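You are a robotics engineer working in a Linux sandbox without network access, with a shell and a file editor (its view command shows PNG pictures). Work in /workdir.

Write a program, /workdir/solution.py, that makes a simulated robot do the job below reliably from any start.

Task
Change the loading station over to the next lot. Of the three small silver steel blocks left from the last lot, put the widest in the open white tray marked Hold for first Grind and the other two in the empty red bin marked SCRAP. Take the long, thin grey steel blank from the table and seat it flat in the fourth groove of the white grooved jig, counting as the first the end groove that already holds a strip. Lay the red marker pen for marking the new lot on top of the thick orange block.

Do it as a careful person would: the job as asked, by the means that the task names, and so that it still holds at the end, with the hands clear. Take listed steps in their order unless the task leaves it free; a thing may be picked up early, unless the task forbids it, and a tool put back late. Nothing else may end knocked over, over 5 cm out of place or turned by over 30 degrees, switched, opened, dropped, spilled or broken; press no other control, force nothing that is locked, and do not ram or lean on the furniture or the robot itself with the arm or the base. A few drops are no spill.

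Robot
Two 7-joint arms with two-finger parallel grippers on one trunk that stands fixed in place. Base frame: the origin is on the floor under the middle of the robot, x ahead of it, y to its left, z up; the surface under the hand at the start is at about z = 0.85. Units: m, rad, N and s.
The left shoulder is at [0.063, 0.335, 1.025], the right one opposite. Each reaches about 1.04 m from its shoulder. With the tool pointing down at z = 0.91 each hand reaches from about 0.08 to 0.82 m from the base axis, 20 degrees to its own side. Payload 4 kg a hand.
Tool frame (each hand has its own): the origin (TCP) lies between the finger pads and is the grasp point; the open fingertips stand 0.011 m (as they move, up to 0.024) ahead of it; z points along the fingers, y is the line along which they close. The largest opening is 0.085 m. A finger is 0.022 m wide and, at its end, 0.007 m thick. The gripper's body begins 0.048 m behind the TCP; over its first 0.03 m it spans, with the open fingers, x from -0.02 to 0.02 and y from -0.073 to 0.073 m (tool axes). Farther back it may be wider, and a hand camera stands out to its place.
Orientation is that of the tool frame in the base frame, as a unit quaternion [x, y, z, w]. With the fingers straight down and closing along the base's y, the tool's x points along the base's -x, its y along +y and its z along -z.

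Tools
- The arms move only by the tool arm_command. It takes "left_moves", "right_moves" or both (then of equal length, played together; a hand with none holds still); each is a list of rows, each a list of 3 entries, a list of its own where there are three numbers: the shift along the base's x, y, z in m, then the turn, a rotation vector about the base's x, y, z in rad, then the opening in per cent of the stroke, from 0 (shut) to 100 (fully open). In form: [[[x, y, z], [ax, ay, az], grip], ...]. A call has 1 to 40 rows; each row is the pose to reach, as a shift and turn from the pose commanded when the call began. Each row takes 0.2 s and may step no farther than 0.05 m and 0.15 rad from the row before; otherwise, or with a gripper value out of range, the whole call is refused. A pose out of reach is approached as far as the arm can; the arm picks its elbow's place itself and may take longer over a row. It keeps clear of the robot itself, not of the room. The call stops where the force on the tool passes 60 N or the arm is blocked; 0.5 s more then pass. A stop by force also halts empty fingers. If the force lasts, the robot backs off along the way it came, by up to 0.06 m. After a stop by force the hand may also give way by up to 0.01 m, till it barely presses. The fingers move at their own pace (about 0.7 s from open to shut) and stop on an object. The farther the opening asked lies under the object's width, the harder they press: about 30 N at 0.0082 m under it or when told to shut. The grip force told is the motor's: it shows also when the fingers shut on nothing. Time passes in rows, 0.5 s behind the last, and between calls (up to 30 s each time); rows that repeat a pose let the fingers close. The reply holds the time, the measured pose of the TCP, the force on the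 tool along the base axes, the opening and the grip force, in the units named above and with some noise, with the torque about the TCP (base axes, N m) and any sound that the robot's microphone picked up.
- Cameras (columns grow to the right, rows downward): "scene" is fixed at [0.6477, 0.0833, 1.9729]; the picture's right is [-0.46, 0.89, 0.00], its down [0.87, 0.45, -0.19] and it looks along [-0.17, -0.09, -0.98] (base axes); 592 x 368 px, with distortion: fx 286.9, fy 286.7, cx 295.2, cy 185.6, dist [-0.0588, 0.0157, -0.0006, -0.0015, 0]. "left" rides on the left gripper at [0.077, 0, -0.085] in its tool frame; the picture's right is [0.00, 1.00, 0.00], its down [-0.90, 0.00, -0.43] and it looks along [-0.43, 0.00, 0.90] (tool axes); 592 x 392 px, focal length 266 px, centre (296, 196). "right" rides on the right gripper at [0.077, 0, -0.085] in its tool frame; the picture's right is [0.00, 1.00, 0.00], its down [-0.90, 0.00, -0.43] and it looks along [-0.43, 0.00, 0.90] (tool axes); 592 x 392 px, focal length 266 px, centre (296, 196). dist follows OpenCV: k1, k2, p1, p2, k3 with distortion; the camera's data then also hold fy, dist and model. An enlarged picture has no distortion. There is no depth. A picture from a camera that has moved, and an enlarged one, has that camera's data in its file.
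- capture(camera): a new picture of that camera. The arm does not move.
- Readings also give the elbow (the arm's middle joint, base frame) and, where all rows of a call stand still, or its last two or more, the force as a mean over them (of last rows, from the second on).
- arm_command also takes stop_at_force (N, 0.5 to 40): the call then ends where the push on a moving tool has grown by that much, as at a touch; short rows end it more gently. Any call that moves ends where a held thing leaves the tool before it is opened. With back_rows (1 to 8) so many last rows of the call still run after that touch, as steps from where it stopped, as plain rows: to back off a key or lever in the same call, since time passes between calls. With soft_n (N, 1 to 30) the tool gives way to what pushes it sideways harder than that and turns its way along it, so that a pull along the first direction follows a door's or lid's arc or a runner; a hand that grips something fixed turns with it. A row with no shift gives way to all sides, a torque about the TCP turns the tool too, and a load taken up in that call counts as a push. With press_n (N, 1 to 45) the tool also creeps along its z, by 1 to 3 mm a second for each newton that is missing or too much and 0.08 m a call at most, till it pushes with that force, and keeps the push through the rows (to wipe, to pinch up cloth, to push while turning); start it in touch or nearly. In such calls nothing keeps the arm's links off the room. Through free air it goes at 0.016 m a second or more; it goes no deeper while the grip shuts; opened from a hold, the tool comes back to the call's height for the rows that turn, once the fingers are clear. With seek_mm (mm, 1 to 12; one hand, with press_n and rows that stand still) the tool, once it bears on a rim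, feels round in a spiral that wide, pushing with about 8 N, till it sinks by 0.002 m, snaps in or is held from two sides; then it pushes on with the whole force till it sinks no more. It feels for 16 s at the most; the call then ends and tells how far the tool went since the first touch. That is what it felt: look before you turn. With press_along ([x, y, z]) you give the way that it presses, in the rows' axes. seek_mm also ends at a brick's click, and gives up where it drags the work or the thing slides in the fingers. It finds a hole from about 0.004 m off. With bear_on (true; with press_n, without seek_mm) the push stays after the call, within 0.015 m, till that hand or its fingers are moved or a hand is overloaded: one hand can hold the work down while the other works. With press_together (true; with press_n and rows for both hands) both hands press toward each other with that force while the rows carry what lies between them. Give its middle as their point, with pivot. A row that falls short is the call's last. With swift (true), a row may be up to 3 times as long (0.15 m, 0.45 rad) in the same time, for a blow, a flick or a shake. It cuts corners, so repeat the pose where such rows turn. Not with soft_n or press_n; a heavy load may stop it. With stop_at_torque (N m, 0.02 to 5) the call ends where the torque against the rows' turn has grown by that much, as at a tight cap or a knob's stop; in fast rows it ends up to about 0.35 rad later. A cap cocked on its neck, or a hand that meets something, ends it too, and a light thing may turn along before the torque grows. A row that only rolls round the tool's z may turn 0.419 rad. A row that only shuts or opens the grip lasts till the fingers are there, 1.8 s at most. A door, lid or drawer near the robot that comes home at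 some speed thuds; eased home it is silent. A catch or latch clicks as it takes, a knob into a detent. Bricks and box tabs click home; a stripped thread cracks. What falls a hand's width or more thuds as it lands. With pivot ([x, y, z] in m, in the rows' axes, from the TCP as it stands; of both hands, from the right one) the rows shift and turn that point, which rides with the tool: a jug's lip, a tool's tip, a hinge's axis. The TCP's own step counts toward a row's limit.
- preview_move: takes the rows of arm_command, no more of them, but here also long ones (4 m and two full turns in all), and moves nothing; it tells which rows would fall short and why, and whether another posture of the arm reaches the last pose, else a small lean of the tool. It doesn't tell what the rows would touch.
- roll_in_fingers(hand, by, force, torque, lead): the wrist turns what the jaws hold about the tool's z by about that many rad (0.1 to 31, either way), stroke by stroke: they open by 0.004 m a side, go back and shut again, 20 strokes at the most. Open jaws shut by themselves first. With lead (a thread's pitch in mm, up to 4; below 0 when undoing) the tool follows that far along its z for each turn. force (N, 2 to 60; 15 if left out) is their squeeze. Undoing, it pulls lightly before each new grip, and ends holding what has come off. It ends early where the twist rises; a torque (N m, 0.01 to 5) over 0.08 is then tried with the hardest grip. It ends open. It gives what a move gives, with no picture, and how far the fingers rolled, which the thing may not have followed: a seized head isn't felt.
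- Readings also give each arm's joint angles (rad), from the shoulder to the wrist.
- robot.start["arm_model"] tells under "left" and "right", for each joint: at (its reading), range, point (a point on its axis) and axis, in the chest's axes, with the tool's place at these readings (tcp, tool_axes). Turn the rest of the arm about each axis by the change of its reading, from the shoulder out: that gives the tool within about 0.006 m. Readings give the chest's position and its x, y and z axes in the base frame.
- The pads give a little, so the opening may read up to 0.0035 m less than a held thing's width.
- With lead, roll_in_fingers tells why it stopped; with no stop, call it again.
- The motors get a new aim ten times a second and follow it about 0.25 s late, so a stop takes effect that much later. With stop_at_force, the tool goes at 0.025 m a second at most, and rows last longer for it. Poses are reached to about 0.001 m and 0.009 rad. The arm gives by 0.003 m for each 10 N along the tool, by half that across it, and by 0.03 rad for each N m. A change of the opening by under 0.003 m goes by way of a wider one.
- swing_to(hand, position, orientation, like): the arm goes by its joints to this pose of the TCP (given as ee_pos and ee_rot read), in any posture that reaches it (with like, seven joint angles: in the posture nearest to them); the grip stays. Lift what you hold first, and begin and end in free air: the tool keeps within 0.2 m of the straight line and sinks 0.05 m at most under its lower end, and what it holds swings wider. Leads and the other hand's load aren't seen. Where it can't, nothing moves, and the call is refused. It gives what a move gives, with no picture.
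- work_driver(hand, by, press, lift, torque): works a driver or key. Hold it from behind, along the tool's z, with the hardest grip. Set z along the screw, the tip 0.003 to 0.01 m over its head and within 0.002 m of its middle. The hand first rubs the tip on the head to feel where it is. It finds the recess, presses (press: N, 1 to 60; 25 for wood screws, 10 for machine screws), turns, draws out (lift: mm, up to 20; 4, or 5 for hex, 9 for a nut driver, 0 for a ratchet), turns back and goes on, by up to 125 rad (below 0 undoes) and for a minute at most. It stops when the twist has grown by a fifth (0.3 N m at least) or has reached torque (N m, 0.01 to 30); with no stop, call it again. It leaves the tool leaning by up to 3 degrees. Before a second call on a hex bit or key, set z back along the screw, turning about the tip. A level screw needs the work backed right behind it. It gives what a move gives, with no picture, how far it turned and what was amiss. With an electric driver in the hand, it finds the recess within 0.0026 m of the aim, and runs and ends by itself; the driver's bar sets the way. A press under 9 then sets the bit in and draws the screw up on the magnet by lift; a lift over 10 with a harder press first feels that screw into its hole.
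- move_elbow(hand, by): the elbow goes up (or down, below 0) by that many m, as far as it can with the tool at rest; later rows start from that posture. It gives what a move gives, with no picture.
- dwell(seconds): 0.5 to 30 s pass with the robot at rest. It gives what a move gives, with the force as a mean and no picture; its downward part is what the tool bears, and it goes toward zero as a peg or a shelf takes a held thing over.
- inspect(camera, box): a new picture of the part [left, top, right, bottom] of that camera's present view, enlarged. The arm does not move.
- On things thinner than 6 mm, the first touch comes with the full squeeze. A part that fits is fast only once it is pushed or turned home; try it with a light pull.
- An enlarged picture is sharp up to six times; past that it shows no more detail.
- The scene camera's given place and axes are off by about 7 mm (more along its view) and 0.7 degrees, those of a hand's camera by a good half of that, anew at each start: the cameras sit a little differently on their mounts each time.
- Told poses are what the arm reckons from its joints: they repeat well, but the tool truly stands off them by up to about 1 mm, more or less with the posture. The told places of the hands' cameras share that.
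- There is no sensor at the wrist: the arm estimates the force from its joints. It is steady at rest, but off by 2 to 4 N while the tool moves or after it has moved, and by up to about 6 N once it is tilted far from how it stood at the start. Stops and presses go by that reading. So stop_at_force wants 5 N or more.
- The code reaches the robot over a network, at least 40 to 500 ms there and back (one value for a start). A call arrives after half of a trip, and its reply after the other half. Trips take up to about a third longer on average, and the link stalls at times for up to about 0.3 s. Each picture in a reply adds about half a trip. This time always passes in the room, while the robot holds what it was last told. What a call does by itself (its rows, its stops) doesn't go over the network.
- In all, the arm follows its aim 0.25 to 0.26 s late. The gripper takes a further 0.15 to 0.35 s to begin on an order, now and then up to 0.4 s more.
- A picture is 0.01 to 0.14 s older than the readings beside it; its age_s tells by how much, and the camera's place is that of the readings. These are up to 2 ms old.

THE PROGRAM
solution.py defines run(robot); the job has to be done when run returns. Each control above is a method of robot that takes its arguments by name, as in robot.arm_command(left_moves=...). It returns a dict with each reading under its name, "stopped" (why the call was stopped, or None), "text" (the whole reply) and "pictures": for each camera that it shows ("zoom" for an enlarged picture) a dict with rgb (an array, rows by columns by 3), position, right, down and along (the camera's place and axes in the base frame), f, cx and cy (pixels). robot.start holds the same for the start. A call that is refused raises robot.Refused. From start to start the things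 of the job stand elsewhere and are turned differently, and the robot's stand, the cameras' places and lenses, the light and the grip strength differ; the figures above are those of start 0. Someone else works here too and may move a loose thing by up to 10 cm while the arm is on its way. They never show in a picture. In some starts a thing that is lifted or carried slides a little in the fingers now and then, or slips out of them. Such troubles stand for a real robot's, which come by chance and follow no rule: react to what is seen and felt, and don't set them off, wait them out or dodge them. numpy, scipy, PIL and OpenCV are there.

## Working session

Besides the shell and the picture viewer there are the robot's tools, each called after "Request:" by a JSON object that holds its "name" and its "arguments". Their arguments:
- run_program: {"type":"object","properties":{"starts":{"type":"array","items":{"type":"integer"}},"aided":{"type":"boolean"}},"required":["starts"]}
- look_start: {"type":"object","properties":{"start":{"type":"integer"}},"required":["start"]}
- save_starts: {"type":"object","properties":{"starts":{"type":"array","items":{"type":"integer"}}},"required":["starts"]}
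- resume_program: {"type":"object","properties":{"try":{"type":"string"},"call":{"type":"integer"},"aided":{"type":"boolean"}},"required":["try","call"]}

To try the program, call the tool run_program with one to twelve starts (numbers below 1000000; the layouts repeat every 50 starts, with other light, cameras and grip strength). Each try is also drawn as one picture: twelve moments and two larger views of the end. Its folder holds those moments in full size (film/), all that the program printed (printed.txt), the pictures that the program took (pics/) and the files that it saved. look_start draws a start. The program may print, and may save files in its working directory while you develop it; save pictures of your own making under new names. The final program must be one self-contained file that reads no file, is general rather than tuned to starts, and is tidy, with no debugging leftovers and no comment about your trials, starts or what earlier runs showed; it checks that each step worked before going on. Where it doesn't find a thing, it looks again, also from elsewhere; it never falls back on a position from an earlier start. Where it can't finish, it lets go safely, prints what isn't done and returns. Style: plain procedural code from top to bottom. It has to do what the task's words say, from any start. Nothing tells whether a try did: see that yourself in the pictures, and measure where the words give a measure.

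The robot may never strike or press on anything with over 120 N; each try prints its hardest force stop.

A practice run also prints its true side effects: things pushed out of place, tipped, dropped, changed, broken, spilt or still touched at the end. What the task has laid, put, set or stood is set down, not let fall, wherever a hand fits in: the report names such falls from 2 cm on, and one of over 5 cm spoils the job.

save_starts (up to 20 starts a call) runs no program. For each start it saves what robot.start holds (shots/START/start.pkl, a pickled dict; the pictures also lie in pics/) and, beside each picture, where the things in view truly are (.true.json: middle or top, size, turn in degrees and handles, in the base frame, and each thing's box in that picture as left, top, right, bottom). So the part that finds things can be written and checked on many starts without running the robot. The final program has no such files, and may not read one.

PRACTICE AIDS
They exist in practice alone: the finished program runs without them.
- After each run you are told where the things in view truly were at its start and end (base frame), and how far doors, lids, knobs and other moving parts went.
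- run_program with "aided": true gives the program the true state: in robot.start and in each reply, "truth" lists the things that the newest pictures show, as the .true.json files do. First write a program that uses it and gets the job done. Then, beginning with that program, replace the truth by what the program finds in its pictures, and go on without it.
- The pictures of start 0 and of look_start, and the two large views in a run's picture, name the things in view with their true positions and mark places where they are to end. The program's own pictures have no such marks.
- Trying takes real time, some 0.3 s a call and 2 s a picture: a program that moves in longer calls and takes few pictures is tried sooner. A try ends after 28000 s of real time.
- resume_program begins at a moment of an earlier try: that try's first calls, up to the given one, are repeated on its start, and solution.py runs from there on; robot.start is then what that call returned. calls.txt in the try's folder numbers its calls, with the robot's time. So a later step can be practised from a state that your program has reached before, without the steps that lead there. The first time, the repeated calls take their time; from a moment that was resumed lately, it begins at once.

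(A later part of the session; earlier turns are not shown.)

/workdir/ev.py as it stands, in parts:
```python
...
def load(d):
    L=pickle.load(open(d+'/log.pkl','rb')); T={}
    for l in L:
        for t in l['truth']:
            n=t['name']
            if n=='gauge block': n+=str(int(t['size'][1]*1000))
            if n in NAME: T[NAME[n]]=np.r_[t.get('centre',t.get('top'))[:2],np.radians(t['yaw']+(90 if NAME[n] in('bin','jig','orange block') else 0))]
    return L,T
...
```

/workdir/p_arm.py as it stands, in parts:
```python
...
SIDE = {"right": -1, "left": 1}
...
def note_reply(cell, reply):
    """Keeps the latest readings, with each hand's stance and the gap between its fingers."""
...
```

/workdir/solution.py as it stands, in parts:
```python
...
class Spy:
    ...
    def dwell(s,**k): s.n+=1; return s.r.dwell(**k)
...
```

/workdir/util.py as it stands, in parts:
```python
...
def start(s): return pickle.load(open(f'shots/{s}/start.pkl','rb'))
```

```bash
cd /workdir && cat p_find.py p_job.py d_spy.py d_shim.py
```

```text
# ---------------------------------------------------------------- finding the things

# From where the table is searched, in the jig's frame.
LOOKOUTS = [(-0.12, -0.1), (-0.12, 0.14), (-0.12, 0.36), (0.06, 0.36), (0.06, 0.1), (0.08, -0.08), (0.2, 0.44)]


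def finger_hulls(cell, hand):
    """The corners of the gripper's parts that its own camera sees."""
    stance, half = cell[hand]["stance"], cell[hand]["gap"] / 2
    tips = 1.8 * (2 * half) ** 2
    turn = Rotation.from_euler("ZY", stance[3:] * [1, -1])
    parts = [[(0.013, half - 0.002, half + 0.012, tips - 0.002), (0.015, half - 0.002, half + 0.02, tips + 0.04)],
             [(0.021, half, half + 0.03, tips + 0.034), (0.021, 0, 0.08, 0.09)]]
    return [stance[:3] + turn.apply([(x, side * y, z) for width, inner, outer, z in part
                                     for x in (-width, width) for y in (inner, outer)])
            for part in parts for side in (-1, 1)]


def look(cell, hand, box=None):
    if box is None:
        picture = cell["robot"].capture(camera=hand)["pictures"][hand]
    else:
        picture = cell["robot"].inspect(camera=hand, box=box)["pictures"]["zoom"]
    return {**make_view(picture, cell[hand]["mount"]), "hidden": finger_hulls(cell, hand)}


def holder(cell):
    """The hand that holds something, if one does."""
    return next((hand for hand in SIDE if cell[hand]["load"]), None)


def hands_by_distance(point):
    return sorted(SIDE, key=lambda hand: -SIDE[hand] * point[1])


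def go_over(cell, hands, point, height, yaws):
    """Takes the first of the hands that can to where its camera looks at the point, and tells which."""
    for hand in [holder(cell)] if holder(cell) else hands:
        options = [(np.r_[point + height * np.r_[-np.sin(lean) * np.array([np.cos(yaw), np.sin(yaw)]), np.cos(lean)],
                          yaw, lean], cost + 0.03 * abs(lean))
                   for yaw, cost in yaws for lean in (0, 0.15, -0.15, 0.3, -0.3, 0.45)]
        opening = cell[hand]["opening"] if cell[hand]["load"] else STROKE
        stance = best_stance(cell, hand, options, hand_points(opening, cell[hand]["load"]), 0.012)
        if stance is not None:
            use(cell, hand)
            cell[hand]["opening"] = opening
            travel(cell, hand, stance)
            return hand
    return None


def look_closely(cell, hands, names, name, pose, base=TABLE, flip=0.0):
    """Looks at a place from just above. Gives the thing found there as (name, pose), or None."""
    shape = SHAPES[name]
    for _ in range(3):
        point = np.r_[pose[:2], base + shape["size"][2]]
        if name in TARGETS:
            yaws = [(wrapped(pose[2] + np.pi / 2, 0, np.pi if name == "bin" else np.pi / 2), 0), (0, 0.002),
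                    (0.3, 0.004), (-0.3, 0.004)]
        else:
            yaws = [(pose[2] + flip, 0), (pose[2] + flip + np.pi, 0.003 if flip else 0)]
        hand = go_over(cell, hands, point, shape["look"][0], yaws)
        if hand is None:
            return None
        match = spot(cell, look(cell, hand, shape["look"][1]), names, pose, base)
        if match is None:
            return None
        settled = np.linalg.norm(match[1][:2] - pose[:2]) < 0.02
        square = name in TARGETS or abs(wrapped(match[1][2] - pose[2], 0, np.pi)) < 0.2
        name, pose = match
        if settled and square:
            break
    return name, pose


def find(cell, hands, names, near):
    """Searches the table for one of the named things, from the place near which it should be outward."""
    jig = cell["things"]["jig"]
    spots = [np.r_[near[:2], TABLE]] + sorted((place(jig, [x, y, 0]) + [0, 0, TABLE] for x, y in LOOKOUTS),
                                              key=lambda point: np.linalg.norm(point[:2] - near[:2]))
    for yaw in (0, np.pi):
        for point in spots:
            hand = go_over(cell, hands_by_distance(point), point, 0.18,
                           [(yaw, 0), (yaw + 0.4, 0.005), (yaw - 0.4, 0.005)])
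            if hand is None:
                continue
            for name, pose, base in sightings(cell, look(cell, hand), names, point):
                match = look_closely(cell, hands, names, name, pose, base)
                if match:
                    return (*match, base)
    raise LookupError("it is nowhere to be seen")


def locate(cell, name, hands):
    """Brings the pose of one of the large things up to date."""
    known = cell["things"].pop(name)
    try:
        cell["things"][name] = known
        match = look_closely(cell, hands, [name], name, known) or find(cell, hands, [name], known)
        cell["things"][name] = match[1]
    finally:
        pass
    return np.linalg.norm(match[1][:2] - known[:2]) + 0.1 * abs(wrapped(match[1][2] - known[2], 0, np.pi))


# ---------------------------------------------------------------- picking up and setting down

CORNER = 0.011          # half the width of a fingertip
PINCH_LEAN = -0.3       # flat fingertips ride over a thin strip; their corners hold it


def plan_grasp(cell, hand, name, pose, base):
    """A stance from which the fingers can close on the thing, and how it will then lie in them."""
    length, width, _ = SHAPES[name]["size"]
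    ways = [(0, length, width, 0.016, 0.006), (0, length, width, 0.008, 0.002)]
    leans, shifts, rise, middle = (0, 0.2, -0.2), (0, 0.006, -0.006), 0.002, 0
    if name in BLOCKS:
        ways.insert(1, (np.pi / 2, width, length, 0.012, 0.003))
    elif name == "blank":
        leans, shifts, rise, middle = (PINCH_LEAN,), (0, -0.02, 0.02, -0.04), 0, -0.003
    else:
        shifts = (0, 0.015, -0.015, 0.03, -0.03)
    for turn, extent, span, play, least in ways:
        options = [(np.r_[place([*pose[:2], yaw], [middle + shift, 0, 0])[:2],
                          base + rise + CORNER * abs(np.sin(lean)), yaw, lean], 0.8 * abs(shift) + 0.04 * abs(lean))
                   for yaw in pose[2] + turn + np.array([0, np.pi]) for shift in shifts for lean in leans]
        stance = best_stance(cell, hand, options, hand_points(span + play), least, [name])
        if stance is not None:
            offset = local(stance[[0, 1, 3]], pose)[0]
            return stance, span + play, {"name": name, "span": span, "extent": extent, "offset": offset,
                                         "lean": stance[4], "hang": stance[2] - base}
    return None


def pick_up(cell, hands, name, pose, base):
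    for hand in hands:
        plan = plan_grasp(cell, hand, name, pose, base)
        if plan:
            break
    else:
        raise RuntimeError("neither hand can get at it")
    stance, cell[hand]["opening"], load = plan
    use(cell, hand)
    travel(cell, hand, at_height(stance, stance[2] + 0.028))
    set_fingers(cell, hand, cell[hand]["opening"])
    move(cell, hand, at_height(stance, stance[2] + 0.028))
    thin = name == "blank"
    touched = lower(cell, hand, at_height(stance, stance[2] - 0.005 * thin), 0.002)
    if cell[hand]["stance"][2] > stance[2] + (0.0015 if thin else 0.004) and touched:
        raise RuntimeError("a finger came down on something")
    if not between_fingers(cell, hand, name, pose, base):
        raise RuntimeError("it is not between the fingers")
    if thin:
        play(cell, hand, [at_height(stance, cell[hand]["stance"][2] - 0.0012)])
    set_fingers(cell, hand, load["span"] - 0.0055 if thin else 0)
    gap = cell[hand]["gap"]
    fits = [load["span"]] + [0.009] * (name in BLOCKS)
    if gap < 0.0117 if thin else min(abs(gap - span) for span in fits) > 0.003:
        raise RuntimeError("the fingers did not close on it")
    cell[hand]["load"] = {**load, "least gap": gap - 0.003}
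    cell["things"].pop(name, None)
    move(cell, hand, at_height(stance, stance[2] + 0.025), step=0.008)
    return hand


def carrying_stance(load, pose, base, lean=None):
    """The stance at which the load lies at the pose."""
    return np.r_[place(pose, [-load["offset"], 0, 0])[:2], base + load["hang"], pose[2],
                 load["lean"] if lean is None else lean]


def set_down(cell, hand, stance, clear, slack):
    """Lowers the load from the clear height till it rests, lets go and draws back."""
    travel(cell, hand, at_height(stance, clear))
    move(cell, hand, at_height(stance, clear))
    touched = clear > stance[2] + 0.015 and lower(cell, hand, at_height(stance, stance[2] + 0.01), 0.005)
    touched = touched or lower(cell, hand, at_height(stance, stance[2] - 0.008), 0.0015)
    if not touched or cell[hand]["stance"][2] > stance[2] + slack:
        raise RuntimeError("it did not come to rest where it should")
    look(cell, hand)
    let_go(cell, hand)
    move(cell, hand, at_height(stance, stance[2] + 0.02), step=0.008)
    move(cell, hand, at_height(stance, max(clear, stance[2] + 0.04)))


def let_go(cell, hand):
    cell[hand]["load"], cell["last seen"] = None, cell[hand]["stance"][:2]
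    set_fingers(cell, hand, cell[hand]["gap"] + 0.008)


def put_aside(cell, hand):
    """Lays the load on a free part of the table that both hands reach."""
    load, jig = cell[hand]["load"], cell["things"]["jig"]
    poses = [np.r_[place(jig, [x, y, 0])[:2], yaw] for x in (-0.17, -0.13, -0.09)
             for y in np.arange(-0.1, 0.42, 0.03) for yaw in (np.pi / 2, -np.pi / 2)]
    options = [(carrying_stance(load, pose, TABLE), 0.03 * abs(pose[1])) for pose in poses]
    stance = best_stance(cell, hand, options, hand_points(0.05, load), 0.005)
    if stance is None:
        raise RuntimeError("there is no room on the table")
    set_down(cell, hand, stance, stance[2] + 0.03, 0.015)


def put_in(cell, hand, target):
    """Sets the load down on the floor of the bin or the tray. Tells whether it is there."""
    load, (length, width, height) = cell[hand]["load"], SHAPES[target]["size"]
    pose = cell["things"][target]
    options = []
    for x in np.arange(-0.06, 0.07, 0.02):
        for y in (0, -0.008, 0.008) if target == "bin" else (0, -0.02, 0.02, -0.04, 0.04):
            point = place(pose, [x, y, 0])[:2]
            if all(np.linalg.norm([x, y] - taken) > 0.035 for taken in cell["taken"][target]):
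                options += [(np.r_[point, TABLE + 0.003 + load["hang"], pose[2] + turn, lean],
                             0.02 * abs(lean - load["lean"]) + 0.05 * np.hypot(x - 0.02, y))
                            for turn in np.arange(4) * np.pi / 2 for lean in (0, 0.12, -0.12, 0.24, -0.24, 0.36)]
    points = hand_points(cell[hand]["gap"] + 0.008, {**load, "hang": 0})
    stance = best_stance(cell, hand, options, points, 0.004)
    if stance is None:
        put_aside(cell, hand)
        return False
    set_down(cell, hand, stance, TABLE + height + 0.025, 0.018)
    locate(cell, target, [hand])
    inside = local(cell["things"][target], stance)
    cell["taken"][target].append(inside)
    return (abs(inside) < [length / 2, width / 2]).all()


def seat_blank(cell, hand, target):
    """Sets the blank into the fourth groove. Tells whether it lies in it."""
    load, floor = cell[hand]["load"], TABLE + 0.051
    jig = cell["things"]["jig"]
    options = [(carrying_stance(load, jig + [0, 0, turn], floor), 0) for turn in (0, np.pi)]
    stance = best_stance(cell, hand, options, hand_points(0.02, load), 0, ["jig", "orange block"])
    if stance is None:
        put_aside(cell, hand)
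        return False
    hover = at_height(stance, stance[2] + 0.03)
    travel(cell, hand, hover)
    move(cell, hand, hover)
    look(cell, hand); look(cell, hand, [146, 20, 446, 220])
    set_down(cell, hand, stance, stance[2] + 0.012, 0.009)
    go_over(cell, [hand], np.r_[jig[:2], floor], 0.1, [(0, 0), (np.pi, 0.002)])
    look(cell, hand, [118, 36, 474, 272])
    return True


def lay_on(cell, hand, target):
    """Lays the marker along the top of the orange block, beside its screws. Tells whether it stays there."""
    load, pose = cell[hand]["load"], cell["things"][target]
    top = TABLE + SHAPES[target]["size"][2]
    centre = place(pose, [0, cell["clear side"] * 0.011, 0])[:2]
    options = [(carrying_stance(load, np.r_[centre, pose[2] + turn], top), 0) for turn in (0, np.pi)]
    stance = best_stance(cell, hand, options, hand_points(0.028, load), 0.002, [target])
    if stance is None:
        put_aside(cell, hand)
        return False
    set_down(cell, hand, stance, stance[2] + 0.025, 0.012)
    cell["robot"].dwell(seconds=2)
    locate(cell, target, [hand])
    return True


# ---------------------------------------------------------------- the job

# What is moved, where the search for it begins (in the jig's frame), where it goes and how it is put there.
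STEPS = [("put the widest block in the tray", ["block 20"], (0.06, 0.36), "tray", put_in),
         ("put the second block in the bin", ["block 10", "block 5"], (-0.12, -0.06), "bin", put_in),
         ("put the third block in the bin", ["block 10", "block 5"], (-0.12, -0.02), "bin", put_in),
         ("seat the blank in the fourth groove", ["blank"], (-0.12, 0.26), "jig", seat_blank),
         ("lay the marker on the orange block", ["marker"], (-0.08, 0.33), "orange block", lay_on)]


def back_off(cell):
    """After a mishap, frees empty fingers and raises any hand that is low."""
    for hand in SIDE:
        stance = cell[hand]["stance"]
        try:
            if not cell[hand]["load"] and cell[hand]["opening"] < cell[hand]["gap"] - 0.002:
                set_fingers(cell, hand, cell[hand]["gap"] + 0.008)
            if stance[2] < TABLE + 0.13:
                move(cell, hand, at_height(stance, stance[2] + 0.02), step=0.01)
        except RuntimeError:
            continue


def do_step(cell, names, start, target, put):
    """Moves one thing to its place, trying again after a mishap. Gives what went wrong last, or None."""
    cell["last seen"] = place(cell["things"]["jig"], [*start, 0])[:2]
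    hands = ["left", "right"] if target in ("tray", "orange block") else ["right", "left"]
    trouble = "it did not stay in its place"
    for _ in range(8):
        try:
            if not holder(cell):
                name, pose, base = find(cell, hands, names, cell["last seen"])
                cell["last seen"] = pose[:2]
                pick_up(cell, hands, name, pose, base)
            hand = holder(cell)
            if target != "jig":
                locate(cell, target, [hand])
            if put(cell, hand, target):
                return None
        except RuntimeError as error:
            trouble = str(error)
            print("Again:", names[0], trouble[:24])
            back_off(cell)
        except LookupError as error:
            return str(error)
    return trouble


def run(robot):
    cell = {"robot": robot, "things": {}, "taken": {"bin": [], "tray": []}, "clear side": 1}
    for hand in SIDE:
        cell[hand] = {"stance": np.zeros(5), "opening": STROKE, "load": None, "mount": np.zeros(6)}
    note_reply(cell, robot.start)
    survey(cell)
    for words, names, start, target, put in STEPS:
        trouble = do_step(cell, names, start, target, put)
        if trouble:
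            print(f"Not done: {words} ({trouble}).")
            if holder(cell):
                put_aside(cell, holder(cell))
    for hand in SIDE:
        park(cell, hand)


import pickle, sys, time
NAME={'steel blank':'blank','marker pen':'marker','stop block':'orange block','scrap bin':'bin','parts tray':'tray','fourth jig groove':'jig'}
LOG=[]; OUT=open('say.txt','w'); J={}; TRUE={}
def say(*a): print(*a,file=OUT,flush=True)
def truths(truth):
    T={}
    for t in truth or []:
        if t['name']=='fourth jig groove': J['jig']=np.array(t['top'][:2])
    for t in truth or []:
        n=NAME.get(t['name'])
        if t['name']=='gauge block': n='block %d'%({49:5,54:10,64:20}.get(int(round(sum(t['size'])*1000)),0))
        if n=='tray' and 'jig' in J and np.linalg.norm(np.array(t['centre'][:2])-J['jig']-[0.27,0.42])>0.16: continue
        if n: T[n]=np.r_[t.get('centre',t.get('top'))[:2],np.radians(t['yaw']+(90 if n in('bin','jig','orange block') else 0)),t.get('foot_top_z',[0,0]),t.get('tilt',0)]
    return T
class Spy:
    def __init__(s,r): s.r=r; s.start=r.start; s.Refused=r.Refused; s.n=0
    def arm_command(s,**k):
        r=s.r.arm_command(**k); h='left' if 'left_moves' in k else 'right'; s.n+=1
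        extra=[l[:60] for l in r['text'].split('\n') if not l.startswith(('left','right','chest','clock','truth'))]
        say(f"#{s.n} {r['clock']} {h[0]} {sys._getframe(2).f_code.co_name}/{sys._getframe(3).f_code.co_name} {len(k[h+'_moves'])}r g{k[h+'_moves'][-1][2]:.0f}",r[h+'_ee_pos'],'F',r[h+'_contact_force'],'gap',r[h+'_finger_gap'],r[h+'_gripper_force'],extra or '')
        return r
    def dwell(s,**k): s.n+=1; return s.r.dwell(**k)
    def shot(s,r,cam,key):
        s.n+=1; f=sys._getframe(3); cell=J['cell']
        name=f.f_code.co_name+':'+str(f.f_locals.get('names',f.f_locals.get('target','')))
        T=truths(r.get('truth'))
        for n,p in T.items():
            if n in TRUE and np.linalg.norm(p[:2]-TRUE[n][:2])>0.004 and p[3]<0.8505 and TRUE[n][3]<0.8505: say('   MOVED',n,TRUE[n][:3].round(3),p[:3].round(3))
        TRUE.update(T)
        LOG.append(dict(name=name,cam=cam,pic=r['pictures'][key],true={n:p.copy() for n,p in TRUE.items()},shown=list(T),things={n:p.copy() for n,p in cell['things'].items()},
            hand={k:(v.copy() if hasattr(v,'copy') else v) for k,v in cell[cam].items()} if cam in cell else None))
        say(f'#{s.n} PIC {len(LOG)-1} {cam} {name}')
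        return r
    def capture(s,**k): return s.shot(s.r.capture(**k),k['camera'],k['camera'])
    def inspect(s,**k): return s.shot(s.r.inspect(**k),k['camera'],'zoom')
_run,_note=run,note_reply
def note_reply(cell,reply): J['cell']=cell; _note(cell,reply)
def run(robot):
    TRUE.update(truths(robot.start.get('truth')))
    LOG.extend(dict(name='start',cam=c,pic=p,true=dict(TRUE),shown=list(TRUE),things={},hand=None) for c,p in robot.start['pictures'].items())
    try: _run(Spy(robot))
    finally: pickle.dump(LOG,open('log.pkl','wb'))


TARGETS=("tray","bin","orange block")
for n in SHAPES: SHAPES[n]['look']=(0.1,[148,76,444,272]) if n in BLOCKS else (0.1,[118,36,474,272]) if n in('blank','marker') else ({'tray':0.1,'bin':0.06}.get(n,0.08),None)
def seen(cell,view,names,near,r):
    out=[]
    for n in LOG[-1]['shown']:
        p=TRUE[n]
        if n in names and np.linalg.norm(p[:2]-near[:2])<r and in_view(view,project(view,np.r_[p[:2],p[4]]),5):
            if n in BLOCKS and any((abs(local(cell['things'][c],p))<np.array(SHAPES[c]['size'][:2])/2).all() for c in('bin','tray')): continue
            out.append((n,p[:3].copy(),p[3]))
    return out
def sightings(cell,view,names,point): return seen(cell,view,names,point,0.4)
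def spot(cell,view,names,pose,base):
    s=sorted(seen(cell,view,names,pose,0.13),key=lambda m:np.linalg.norm(m[1][:2]-pose[:2]))
    return s[0][:2] if s else None
def survey(cell):
    for n in ('jig','orange block','bin','tray','marker'): cell['things'][n]=TRUE[n][:3].copy()
    j=cell['things']['jig']
    for yaw in (0,np.pi): go_over(cell,['right'],np.r_[j[:2],0.906],0.11,[(yaw,0)]); look(cell,'right')
    for yaw in (0,-0.7): go_over(cell,['left'],np.r_[j[:2]+[0,0.06],0.906],0.11,[(yaw,0),(yaw+0.2,0.002)]); look(cell,'left')
def between_fingers(cell,hand,name,pose,base):
    look(cell,hand); return np.linalg.norm(TRUE[name][:2]-pose[:2])<0.005
_find=find
def find(cell,hands,names,near):
    m=_find(cell,hands,names,near); say('   FOUND',m[0],(TRUE[m[0]]-np.r_[J['jig'],0,0,0,0]).round(3).tolist()); return m
```

```bash
cd /workdir; ls runs | tail -30; grep -n "" runs/018_start5/say.txt | tail -40 | cut -c1-200
```

```text
008_start9
009_start0
009_start1
009_start3
010_start0
011_start0
012_start0
013_start0
013_start4
014_start0
014_start13
014_start16
014_start8
015_start0
015_start1
015_start3
016_start0
017_start0
018_start10
018_start11
018_start13
018_start14
018_start17
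018_start2
018_start4
018_start5
018_start6
018_start7
018_start8
018_start9
46:#44 PIC 15 right between_fingers:
47:#45 84.8 r pick_up/do_step 2r g0 [0.2805, -0.0995, 0.8758] F [0.0, -0.5, 0.6] gap 0.0047 18.3 
48:#46 86.2 r move/pick_up 4r g0 [0.2815, -0.0993, 0.9009] F [-1.3, -2.4, -0.5] gap 0.0047 18.0 
49:#47 89.6 r move/travel 13r g0 [0.6752, -0.1938, 1.0489] F [-0.1, -0.3, -1.4] gap 0.0047 18.6 
50:#48 PIC 16 right look_closely:['bin']
51:#49 91.3 r move/travel 4r g0 [0.6723, -0.2143, 1.0146] F [-0.6, -1.1, -1.3] gap 0.0047 18.9 
52:#50 92.1 r move/set_down 1r g0 [0.6738, -0.2132, 1.0134] F [-1.1, -1.4, -0.9] gap 0.0047 18.6 
53:#51 97.7 r lower/set_down 25r g0 [0.6736, -0.2142, 0.8887] F [1.6, -2.0, 1.1] gap 0.0047 18.7 
54:#52 100.4 r lower/set_down 12r g0 [0.6739, -0.2139, 0.8812] F [1.2, -2.0, 2.4] gap 0.0047 18.6 ['stopped in row 10 (right hand): the force on the tool change']
55:#53 PIC 17 right set_down:
56:#54 101.9 r let_go/set_down 2r g15 [0.6729, -0.2138, 0.8816] F [0.7, -2.0, 0.9] gap 0.013 0.0 
57:#55 103.1 r move/set_down 3r g15 [0.6731, -0.214, 0.8982] F [1.0, -0.8, -0.7] gap 0.013 0.0 
58:#56 104.2 r move/set_down 3r g15 [0.6737, -0.2141, 1.0144] F [-0.6, 0.3, -1.5] gap 0.013 0.1 
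59:#57 105.7 r move/travel 4r g100 [0.6743, -0.1936, 1.0484] F [-1.0, -1.4, 0.4] gap 0.0853 0.0 
60:#58 PIC 18 right look_closely:['bin']
61:#59 108.5 r move/travel 10r g100 [0.3665, -0.1565, 1.0543] F [0.8, -1.3, 0.1] gap 0.0853 0.0 
62:#60 PIC 19 right find:['block 10', 'block 5']
63:#61 111.1 r move/travel 7r g100 [0.2762, -0.2676, 0.983] F [0.3, -0.5, -1.1] gap 0.0853 0.0 
64:#62 PIC 20 right look_closely:['block 10', 'block 5']
65:   FOUND block 10 [-0.21, -0.132, 0.297, 0.85, 0.859, 0.0]
66:#63 113.5 r move/travel 4r g31 [0.2755, -0.2682, 0.9042] F [-0.4, -1.3, -0.2] gap 0.0256 0.0 
67:#64 114.4 r pick_up/do_step 2r g31 [0.2754, -0.2682, 0.9042] F [-0.4, -1.3, -0.3] gap 0.0256 0.3 
68:#65 115.4 r move/pick_up 1r g31 [0.2762, -0.2679, 0.9036] F [-0.7, -1.6, -0.1] gap 0.0256 0.1 
69:#66 118.8 r lower/pick_up 14r g31 [0.2761, -0.268, 0.8761] F [-0.2, -0.8, -0.8] gap 0.0256 0.1 
70:#67 PIC 21 right between_fingers:
71:#68 120.4 r pick_up/do_step 2r g0 [0.2763, -0.2682, 0.8762] F [0.2, -0.9, -0.6] gap 0.0101 21.1 
72:#69 121.7 r move/pick_up 4r g0 [0.2759, -0.2676, 0.9008] F [0.5, -0.1, -1.1] gap 0.0101 21.2 
73:#70 125.7 r move/travel 13r g0 [0.6712, -0.1952, 1.0482] F [-1.0, -2.1, 0.0] gap 0.0101 20.5 
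74:#71 PIC 22 right look_closely:['bin']
75:#72 127.1 r move/travel 4r g0 [0.675, -0.1813, 1.0223] F [1.1, -2.5, 0.0] gap 0.0101 21.3 
76:#73 128.1 r move/travel 3r g0 [0.6755, -0.1877, 1.033] F [0.0, -0.9, -0.3] gap 0.0101 21.3 
77:#74 129.1 r move/travel 3r g0 [0.6754, -0.1929, 1.0413] F [-1.0, -1.1, -1.4] gap 0.0101 20.8 
78:#75 130.1 r move/travel 3r g0 [0.6745, -0.195, 1.0458] F [-0.9, 0.2, -0.2] gap 0.0101 20.7 
79:#76 PIC 23 right look_closely:['bin']
80:#77 131.4 r move/travel 3r g0 [0.6764, -0.1809, 1.022] F [1.1, -0.4, 0.9] gap 0.0101 20.9 
81:#78 132.4 r move/travel 3r g0 [0.6754, -0.1861, 1.0299] F [0.8, -1.1, -0.3] gap 0.0101 20.9 
82:#79 133.4 r move/travel 3r g0 [0.6762, -0.1927, 1.04] F [1.2, -1.0, -0.5] gap 0.0101 21.3 
83:#80 134.4 r move/travel 3r g0 [0.6755, -0.1936, 1.0418] F [0.6, -0.9, -0.6] gap 0.0101 20.8 
84:#81 135.4 r move/travel 3r g0 [0.6754, -0.1946, 1.0426] F [-0.3, -2.0, -1.1] gap 0.0101 20.8 
85:#82 138.6 r move/travel 14r g0 [0.4157, -0.0308, 0.9682] F [0.1, -0.3, 0.6] gap 0.0101 20.7 
```

```bash
cd /workdir && for s in 6 9; do echo == $s; head -36 runs/018_start$s/say.txt | tail -20 | cut -c1-220; done; cat cal.py; cat ev.py; cat show.py mont.py
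```

```text
== 6
#16 36.1 l pick_up/do_step 2r g55 [0.5745, 0.1456, 0.9058] F [-0.1, 0.1, 1.4] gap 0.0473 0.1 
#17 37.1 l move/pick_up 1r g55 [0.5751, 0.1465, 0.9058] F [-0.2, -0.6, 0.9] gap 0.0473 0.1 
#18 40.9 l lower/pick_up 15r g55 [0.5743, 0.1462, 0.8774] F [-0.7, -0.7, 1.6] gap 0.0473 0.0 
#19 PIC 9 left between_fingers:
#20 43.3 l pick_up/do_step 2r g0 [0.5744, 0.1462, 0.8779] F [-0.8, -0.7, 1.1] gap 0.0347 24.1 
#21 44.9 l move/pick_up 4r g0 [0.5745, 0.1466, 0.9026] F [0.0, -1.1, 1.3] gap 0.0347 23.9 
#22 49.7 l move/travel 20r g0 [0.752, 0.2444, 1.0243] F [-0.1, -0.7, 0.0] gap 0.0347 23.2 
#23 PIC 10 left look_closely:['tray']
#24 52.3 l move/travel 30r g0 [0.7529, 0.2466, 1.0155] F [0.5, 0.2, -0.5] gap 0.0347 23.4 
#25 54.1 l move/travel 5r g0 [0.7519, 0.245, 1.0245] F [0.8, -1.1, -1.0] gap 0.0347 23.5 
#26 PIC 11 left look_closely:['tray']
#27 56.9 l move/travel 30r g0 [0.7538, 0.2471, 1.0157] F [0.2, -1.0, 0.0] gap 0.0347 23.7 
#28 58.7 l move/travel 5r g0 [0.7514, 0.2448, 1.0247] F [0.0, 0.4, 0.2] gap 0.0347 23.5 
#29 PIC 12 left look_closely:['tray']
#30 61.5 l move/travel 30r g0 [0.7521, 0.247, 1.0159] F [0.0, -0.6, -0.5] gap 0.0347 23.9 
#31 63.5 l move/travel 6r g0 [0.7523, 0.2448, 1.0255] F [0.5, -0.3, -0.1] gap 0.0347 23.6 
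#32 PIC 13 left look_closely:['tray']
#33 66.4 l move/travel 30r g0 [0.7533, 0.2474, 1.0154] F [0.5, -1.1, 0.0] gap 0.0347 23.6 
#34 68.4 l move/travel 6r g0 [0.7509, 0.2454, 1.0243] F [0.5, 0.4, 0.0] gap 0.0347 23.6 
#35 PIC 14 left look_closely:['tray']
== 9
#16 37.0 l pick_up/do_step 2r g42 [0.5777, 0.2235, 0.9065] F [1.6, -0.6, -0.1] gap 0.036 0.1 
#17 38.0 l move/pick_up 1r g42 [0.5782, 0.2224, 0.9054] F [1.2, -0.2, -0.2] gap 0.036 0.1 
#18 41.7 l lower/pick_up 14r g42 [0.5781, 0.2227, 0.8778] F [0.4, 0.0, 0.3] gap 0.036 0.1 
#19 PIC 9 left between_fingers:
#20 44.2 l pick_up/do_step 2r g0 [0.5783, 0.2227, 0.8781] F [-0.1, -0.5, -0.2] gap 0.02 43.6 
#21 45.9 l move/pick_up 4r g0 [0.578, 0.2228, 0.9027] F [-0.1, 0.0, -2.0] gap 0.02 43.0 
#22 49.4 l move/travel 13r g0 [0.7557, 0.2324, 1.0247] F [-1.7, 1.0, -1.8] gap 0.02 43.3 
#23 PIC 10 left look_closely:['tray']
#24 53.2 l move/travel 30r g0 [0.7566, 0.2292, 1.0155] F [-0.2, -0.2, -1.0] gap 0.02 42.6 
#25 55.1 l move/travel 5r g0 [0.7553, 0.2327, 1.025] F [-0.3, -0.8, -1.9] gap 0.02 42.4 
#26 PIC 11 left look_closely:['tray']
#27 58.8 l move/travel 30r g0 [0.7558, 0.2293, 1.0152] F [-1.0, -0.5, -2.0] gap 0.02 43.0 
#28 60.7 l move/travel 5r g0 [0.7562, 0.2324, 1.0245] F [0.3, -1.8, -2.8] gap 0.02 43.1 
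#29 PIC 12 left look_closely:['tray']
#30 64.5 l move/travel 30r g0 [0.7557, 0.2287, 1.0156] F [2.4, -0.2, -3.4] gap 0.02 42.6 
#31 66.4 l move/travel 5r g0 [0.7551, 0.2324, 1.0246] F [-0.2, -1.7, -0.9] gap 0.02 43.0 
#32 PIC 13 left look_closely:['tray']
#33 70.2 l move/travel 30r g0 [0.7559, 0.2294, 1.0157] F [0.6, -1.6, -0.1] gap 0.02 42.7 
#34 72.1 l move/travel 5r g0 [0.7557, 0.2318, 1.0238] F [-0.1, 0.4, -2.0] gap 0.02 42.5 
#35 PIC 14 left look_closely:['tray']
from vis0 import *; import pickle; from mont import mont
L=pickle.load(open('runs/007_start12/log.pkl','rb'))
def model(g):
    pitch,w,l,cw,co,z=g
    S=[]
    for k in range(8):
        y=(3-k)*pitch   # groove 4 at origin
        for a,b in ((0.016,0.085),(-0.085,-0.016)):
            S+= [((a,y-w/2),(b,y-w/2),14,0),((b,y+w/2),(a,y+w/2),14,0)]
        S+=[((l/2,y-0.005),(l/2,y+0.005),4,1),((-l/2,y+0.005),(-l/2,y-0.005),4,1)]
        if 2<=k<7:
            S+=[((co+cw/2,y-0.025),(co+cw/2,y-0.011),5,2),((co-cw/2,y-0.011),(co-cw/2,y-0.025),5,2)]
    P=[];Q=[];K=[]
    for a,b,n,kind in S:
        a=np.array(a+(z,));b=np.array(b+(z,)); t=np.linspace(0,1,n)[:,None]
        P.append(a+(b-a)*t);Q.append(a+(b-a)*(t+0.01));K+=[kind]*n
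    return np.vstack(P),np.vstack(Q),np.array(K)
def solve(idx,free=True,verbose=True):
    V=[mkview(L[i]['pic']) for i in idx]
    g0=np.array([0.0355,0.015,0.178,0.023,0,0.906])
    x=np.r_[np.zeros(6),0.436,-0.1365,0,g0]
    for reach in (0.008,0.004,0.002,0.001,0.001):
        P,Q,K=model(x[9:]); obs=[]
        for v in V:
            w=remount(v,x[:6]); im=np.log(v['rgb'][...,1].astype(np.float32)+20)
            uv,n,st=trace(w,im,put(x[6:9],P),put(x[6:9],Q),reach*v['f']/0.22,SG)
            obs.append((uv,n,(st>0.012)*0.22/v['f']*1000))
        def res(x,pr=True):
            P=put(x[6:9],model(x[9:])[0])
            r=[((proj(remount(v,x[:6]),P)-uv)*n).sum(1)*w for v,(uv,n,w) in zip(V,obs)]
            if not pr: return r
            return np.concatenate(r+[x[:3]/0.004*0.1,x[3:6]/0.007*0.1,(x[9:]-g0)*np.array([1,1,1,1,1,0])*(10 if free and reach<0.003 else 1e5),[(x[14]-0.906)*1e5]])
        x=least_squares(res,x,loss='cauchy',f_scale=reach*200,x_scale=0.001).x
    r=res(x,False)
    print(idx,'mount',np.round(x[:3]*1000,2),np.round(np.degrees(x[3:6]),3),'jig',np.round(x[6:8]*1000,2),np.round(np.degrees(x[8]),3),'geo',np.round(x[9:]*1000,2))
    if verbose: print('   mad',[round(float(np.median(abs(a[a!=0]))),3) for a in r],[int((a!=0).sum()) for a in r])
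    return x
SG=1
if __name__=='__main__':
  for SG in (1,-1): solve([1,7])
import glob,pickle,sys,time
exec(open('p_shapes.py').read()); exec(open('p_vision.py').read()); exec(open('p_fit.py').read())
NAME={'gauge block20':'block 20','gauge block10':'block 10','gauge block5':'block 5','steel blank':'blank','marker pen':'marker','stop block':'orange block','scrap bin':'bin','parts tray':'tray','fourth jig groove':'jig'}
def load(d):
    L=pickle.load(open(d+'/log.pkl','rb')); T={}
    for l in L:
        for t in l['truth']:
            n=t['name']
            if n=='gauge block': n+=str(int(t['size'][1]*1000))
            if n in NAME: T[NAME[n]]=np.r_[t.get('centre',t.get('top'))[:2],np.radians(t['yaw']+(90 if NAME[n] in('bin','jig','orange block') else 0))]
    return L,T
def one(a):
    d,kind,views=a; L,T=load(d); out=[]
    shapes=['block 20','block 10','block 5'] if kind=='block' else [kind]
    z=TABLE+SHAPES[shapes[0]]['size'][2]*(0.6 if kind=='marker' else 1)
    for l in L:
        if l['name'] not in views or (l['name']=='start' and l['cam']=='scene' and kind!='jig'): continue
        v=make_view(l['pic'],np.zeros(6)); t0=time.time()
        c,h=T['jig'][:2]+[0.02,0.17],np.array([0.26,0.43])
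        if kind in('bin','tray'): c,h=T['jig'][:2]+[0.15,0.2],np.array([0.3,0.43])
        M=detect(v,shapes,c,h); s=''; tol=0.03 if l['cam']=='scene' else 0.02
        for n in shapes:
            if not in_view(v,project(v,np.r_[T[n][:2],z]),15): continue
            m=[m for m in M if np.linalg.norm(m[2][:2]-T[n][:2])<tol]
            per=SHAPES[n]['period'] if kind!='block' else 180
            s+=f" {n[6:] if kind=='block' else ''}:"+(f"{m[0][0]:.2f}"+('' if m[0][1]==n else '('+m[0][1][6:]+')')+('' if abs((np.degrees(m[0][2][2]-T[n][2])+per/2)%per-per/2)<9 else 'Y')+f'/{np.linalg.norm(m[0][2][:2]-T[n][:2])*1000:.0f}' if m else '----')
        F=[m for m in M if all(np.linalg.norm(m[2][:2]-T[n][:2])>tol for n in shapes)]
        if F: s+=f" F{F[0][0]:.2f}"+(f"@{np.round((F[0][2][:2]-T['jig'][:2])*100).astype(int)}" if F[0][0]>0.55 else '')
        out.append(f"{l['name'][:6]}{s}")
    return d.split('start')[1]+' '+' | '.join(out)+f' {time.time()-t0:.1f}s'
if __name__=='__main__':
    from multiprocessing import Pool
    cv2.setNumThreads(1)
    with Pool(2) as p:
        for r in p.imap(one,[(d,sys.argv[1],sys.argv[2].split(',')) for d in sorted(glob.glob('runs/008*'))]): print(r)
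import sys,pickle,glob
from mont import mont
L=pickle.load(open(glob.glob('runs/'+sys.argv[1]+'*/log.pkl')[0],'rb'))
a,b=int(sys.argv[2]),int(sys.argv[3])
mont([l['pic']['rgb'][...,::-1].copy() for l in L[a:b]],'pics/a.png',3,float(sys.argv[4]) if len(sys.argv)>4 else 1,[f"{a+i} {l['name']}" for i,l in enumerate(L[a:b])])
print(len(L))
import sys,cv2,numpy as np
def mont(files,out,cols=2,scale=1.0,labels=None):
    ims=[cv2.imread(f) if isinstance(f,str) else f for f in files]
    ims=[cv2.resize(i,None,fx=scale,fy=scale,interpolation=cv2.INTER_AREA if scale<1 else cv2.INTER_CUBIC) for i in ims]
    h=max(i.shape[0] for i in ims); w=max(i.shape[1] for i in ims)
    rows=(len(ims)+cols-1)//cols
    M=np.zeros((rows*h,cols*w,3),np.uint8)
    for k,i in enumerate(ims):
        if i.ndim==2: i=cv2.cvtColor(i,cv2.COLOR_GRAY2BGR)
        r,c=divmod(k,cols); M[r*h:r*h+i.shape[0],c*w:c*w+i.shape[1]]=i
        l=labels[k] if labels else (files[k].split('/')[-1][:-4] if isinstance(files[k],str) else str(k))
        cv2.putText(M,l,(c*w+3,r*h+13),0,0.45,(0,255,255),1)
    cv2.imwrite(out,M)
if __name__=='__main__':
    mont(sys.argv[4:],sys.argv[1],int(sys.argv[2]),float(sys.argv[3]))
```

```bash
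cd /workdir && sed -n 60,90p runs/018_start5/calls.txt | cut -c1-200; cat runs/018_start5/printed.txt | tail -12 | cut -c1-200
cat p_shapes.py p_vision.py p_fit.py p_arm.py > solution.py; cat >> solution.py <<'EOF'
def run(robot):
    cell = {"robot": robot, "things": {}}
    for hand in SIDE:
        cell[hand] = {"stance": np.zeros(5), "opening": 0, "load": None, "mount": np.zeros(6)}
    r=robot.dwell(seconds=0.5)
    note_reply(cell,r)
    print(cell['right']['stance'].round(3), r['right_joint angles'], r['right joints allow a turn about the tool\'s z of'] if 'right joints allow a turn about the tool\'s z of' in r else list(r))
    print([ (j['range']) for j in robot.start.get('arm_model',{}).get('right',{}).get('joints',[])])
    for rows in ([[[0,0,-0.03],[0,0,0],0]], [[[0,0,-0.03],[0,0,0],0],[[0.2,0,0.1],[0,0,0],0]], [[[0,0,0],[0,0,k*1.0],0] for k in range(1,7)]):
        p=robot.preview_move(right_moves=rows)
        print({k:v for k,v in p.items() if k!='text'}); print(p['text'])
EOF
```

```text
60 108.6 s capture
61 111.1 s arm_command
62 111.2 s inspect
63 113.5 s arm_command
64 114.4 s arm_command
65 115.4 s arm_command
66 118.8 s arm_command
67 118.9 s capture
68 120.4 s arm_command
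69 121.7 s arm_command
70 125.7 s arm_command
71 125.8 s capture
72 127.1 s arm_command
73 128.1 s arm_command
74 129.1 s arm_command
75 130.1 s arm_command
76 130.2 s capture
77 131.4 s arm_command
78 132.4 s arm_command
79 133.4 s arm_command
80 134.4 s arm_command
81 135.4 s arm_command
82 138.6 s arm_command
  File "solution.py", line 702, in put_aside
    set_down(cell, hand, stance, stance[2] + 0.03, 0.015)
    ~~~~~~~~^^^^^^^^^^^^^^^^^^^^^^^^^^^^^^^^^^^^^^^^^^^^^
  File "solution.py", line 676, in set_down
    travel(cell, hand, at_height(stance, clear))
    ~~~~~~^^^^^^^^^^^^^^^^^^^^^^^^^^^^^^^^^^^^^^
  File "solution.py", line 489, in travel
    move(cell, hand, leave, arrive, stance)
    ~~~~^^^^^^^^^^^^^^^^^^^^^^^^^^^^^^^^^^^
  File "solution.py", line 370, in move
    raise RuntimeError(f"the {hand} hand did not get through ({stopped or 'out of reach'})")
RuntimeError: the right hand did not get through (out of reach)
```

Request:
{"name": "resume_program", "arguments": {"try": "018_start5", "call": 72}}

```text
start 5: the program ran to its end; ended at 129 s after 4 calls; force stops 0; side effects: gauge block is still touched; picture: runs/019_start5/film.png
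truly, at the start (base frame, m): gauge block middle [0.281, -0.099, 0.854], turned -143.0 degrees; scrap bin middle [0.675, -0.194, 0.907], turned 175.0 degrees; gauge block middle [0.276, -0.268, 0.854], turned 17.0 degrees; gauge block middle [0.537, 0.214, 0.854], turned 145.0 degrees; parts tray middle [0.733, 0.266, 0.876], turned -113.0 degrees; steel blank middle [0.379, 0.271, 0.851], turned 60.0 degrees; fourth jig groove top [0.486, -0.136, 0.9], turned -90.0 degrees; marker pen middle [0.34, 0.16, 0.859], turned 0.0 degrees; stop block middle [0.509, 0.041, 0.875], turned -90.0 degrees; loading jig middle [0.486, -0.156, 0.878], turned -90.0 degrees; ground strip middle [0.486, -0.03, 0.902], turned 0.0 degrees; plastic guide middle [0.42, -0.443, 0.86], turned -91.0 degrees; plastic spacer middle [0.407, -0.461, 0.86], turned -91.0 degrees; plastic spacer middle [0.418, -0.469, 0.862], turned -95.0 degrees; plastic spacer middle [0.41, -0.469, 0.86], turned -91.0 degrees
truly, at the end (base frame, m): gauge block middle [0.674, -0.214, 0.858], turned 175.0 degrees; scrap bin middle [0.675, -0.194, 0.907], turned 175.0 degrees; gauge block middle [0.675, -0.181, 1.001], turned -5.0 degrees; gauge block middle [0.706, 0.256, 0.858], turned -23.0 degrees; parts tray middle [0.733, 0.266, 0.876], turned -113.0 degrees; steel blank middle [0.379, 0.271, 0.851], turned 60.0 degrees; fourth jig groove top [0.486, -0.136, 0.9], turned -90.0 degrees; marker pen middle [0.34, 0.16, 0.859], turned 0.0 degrees; stop block middle [0.509, 0.041, 0.875], turned -90.0 degrees; line two start button middle [0.823, -0.182, 0.982], slid to -0.0 (shut 0.0, open 0.004); line two direction switch middle [0.889, -0.182, 0.987], turned to 0.0 degrees (shut -45.0, open 45.0);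 loading jig middle [0.486, -0.156, 0.878], turned -90.0 degrees; ground strip middle [0.486, -0.03, 0.902], turned 0.0 degrees; rework bin middle [0.874, 0.047, 0.907], turned -90.0 degrees; microfibre cloth middle [0.441, 0.619, 0.853], its own corners [[0.267, 0.78, 0.853], [0.282, 0.456, 0.854], [0.605, 0.465, 0.853], [0.59, 0.788, 0.855]], 100% lying open; parts tray middle [0.66, -0.531, 0.876], turned -92.0 degrees
truly, parts that move: line two start button slides from 0 (shut) to 4 (open) mm: -0 at the start, -0 to -0 on the way, -0 at the end; line two direction switch turns from -45 (shut) to 45 (open) degrees: 0 at the start, 0 to 0 on the way, 0 at the end
[ 0.675 -0.182  0.998 -0.09   0.002] [3.061, -1.075, 1.724, 0.632, 1.15, 1.878, 2.471] ['stopped', 'text', 'clock', 'left_ee_pos', 'left_ee_rot', 'left_contact_force', 'left_mean force', 'left_torque', 'left_finger_gap', 'left_gripper_force', 'left_joint angles', 'left_elbow', 'right_ee_pos', 'right_ee_rot', 'right_contact_force', 'right_mean force', 'right_torque', 'right_finger_gap', 'right_gripper_force', 'right_joint angles', 'right_elbow', 'chest position', 'chest axes', 'pictures']
[]
{'stopped': None, 'every row is in reach': '', 'pictures': {}}
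every row is in reach
{'stopped': None, 'right hand would fall short': 'row 2 (row 2: joint 1 at its end (1 is at the shoulder); short by 0.224 m and 0.0 rad; no clear posture reaches the last pose from here)', 'pictures': {}}
right hand would fall short: row 2 (row 2: joint 1 at its end (1 is at the shoulder); short by 0.224 m and 0.0 rad; no clear posture reaches the last pose from here)
{'stopped': None, 'right hand would fall short': 'row 1, 2, 3, 4 (row 1: joint 1, 7 at its end (1 is at the shoulder); short by 0.001 m and 0.349 rad; another posture of the arm reaches the last pose)', 'pictures': {}}
right hand would fall short: row 1, 2, 3, 4 (row 1: joint 1, 7 at its end (1 is at the shoulder); short by 0.001 m and 0.349 rad; another posture of the arm reaches the last pose)
```

```bash
cd /workdir && python -c "
import pickle,pprint
s=pickle.load(open('shots/0/start.pkl','rb'))
print([k for k in s])
pprint.pprint(s['arm_model'],width=200,compact=True)
"; ls runs/018_start5 runs/018_start5/film | head -40
```

```text
['stopped', 'text', 'clock', 'left_ee_pos', 'left_ee_rot', 'left_contact_force', 'left_torque', 'left_finger_gap', 'left_gripper_force', 'left_joint angles', 'left_elbow', 'right_ee_pos', 'right_ee_rot', 'right_contact_force', 'right_torque', 'right_finger_gap', 'right_gripper_force', 'right_joint angles', 'right_elbow', 'chest position', 'chest axes', 'pictures', 'arm_model']
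{'left': {'at': [0.51417, 0.0658, -0.03648, 1.24512, 0.00297, 1.83137, 2.59164],
          'axis': [[0.0, 0.0, -1.0], [0.4918, 0.8707, 0.0], [0.0572, -0.0323, 0.9978], [0.5232, 0.8522, -0.0024], [0.8239, -0.5051, 0.2571], [0.5225, 0.8526, 0.0004], [-0.0003, 0.0006, -1.0]],
          'point': [[0.06, 0.33, -0.1284], [0.0626, 0.3347, 0.0], [0.0778, 0.3334, 0.2099], [0.0865, 0.3212, 0.4199], [0.2549, 0.2105, 0.4735], [0.3421, 0.1568, 0.5007], [0.342, 0.1568, 0.3332]],
          'range': [[-3.05433, 3.05433], [-2.19911, 2.19911], [-3.05433, 3.05433], [0.03491, 2.53073], [-3.05433, 3.05433], [-2.04204, 2.04204], [-3.05433, 3.05433]],
          'slides': [False, False, False, False, False, False, False],
          'tcp': [0.3419, 0.1569, 0.1912],
          'tool_axes': [[-1.0, -0.0002, 0.0003], [-0.0002, 1.0, 0.0006], [-0.0003, 0.0006, -1.0]]},
 'right': {'at': [0.53477, 0.01326, 0.02391, 1.34181, -0.00087, 1.78704, 2.63143],
           'axis': [[0.0, 0.0, 1.0], [-0.5096, 0.8604, 0.0], [-0.0114, -0.0067, -0.9999], [-0.489, 0.8723, -0.0003], [-0.852, -0.4777, -0.2142], [-0.4891, 0.8722, 0.0005], [0.0005, -0.0003, 1.0]],
           'point': [[0.06, -0.33, -0.1284], [0.0627, -0.3346, 0.0], [0.0684, -0.3387, 0.2104], [0.0676, -0.3317, 0.4207], [0.2421, -0.2266, 0.4654], [0.3323, -0.1758, 0.4881],
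                     [0.3321, -0.1756, 0.3206]],
           'range': [[-3.05433, 3.05433], [-2.19911, 2.19911], [-3.05433, 3.05433], [0.03491, 2.53073], [-3.05433, 3.05433], [-2.04204, 2.04204], [-3.05433, 3.05433]],
           'slides': [False, False, False, False, False, False, False],
           'tcp': [0.3321, -0.1756, 0.1786],
           'tool_axes': [[-1.0, -0.0009, 0.0005], [-0.0009, 1.0, 0.0003], [-0.0005, 0.0003, -1.0]]}}
runs/018_start5:
calls.txt
film
film.png
log.pkl
pics
printed.txt
say.txt
solution.py

runs/018_start5/film:
00_0s.png
01_16s.png
02_30s.png
03_38s.png
04_53s.png
05_70s.png
06_83s.png
07_98s.png
08_109s.png
09_114s.png
10_129s.png
11_139s.png
```

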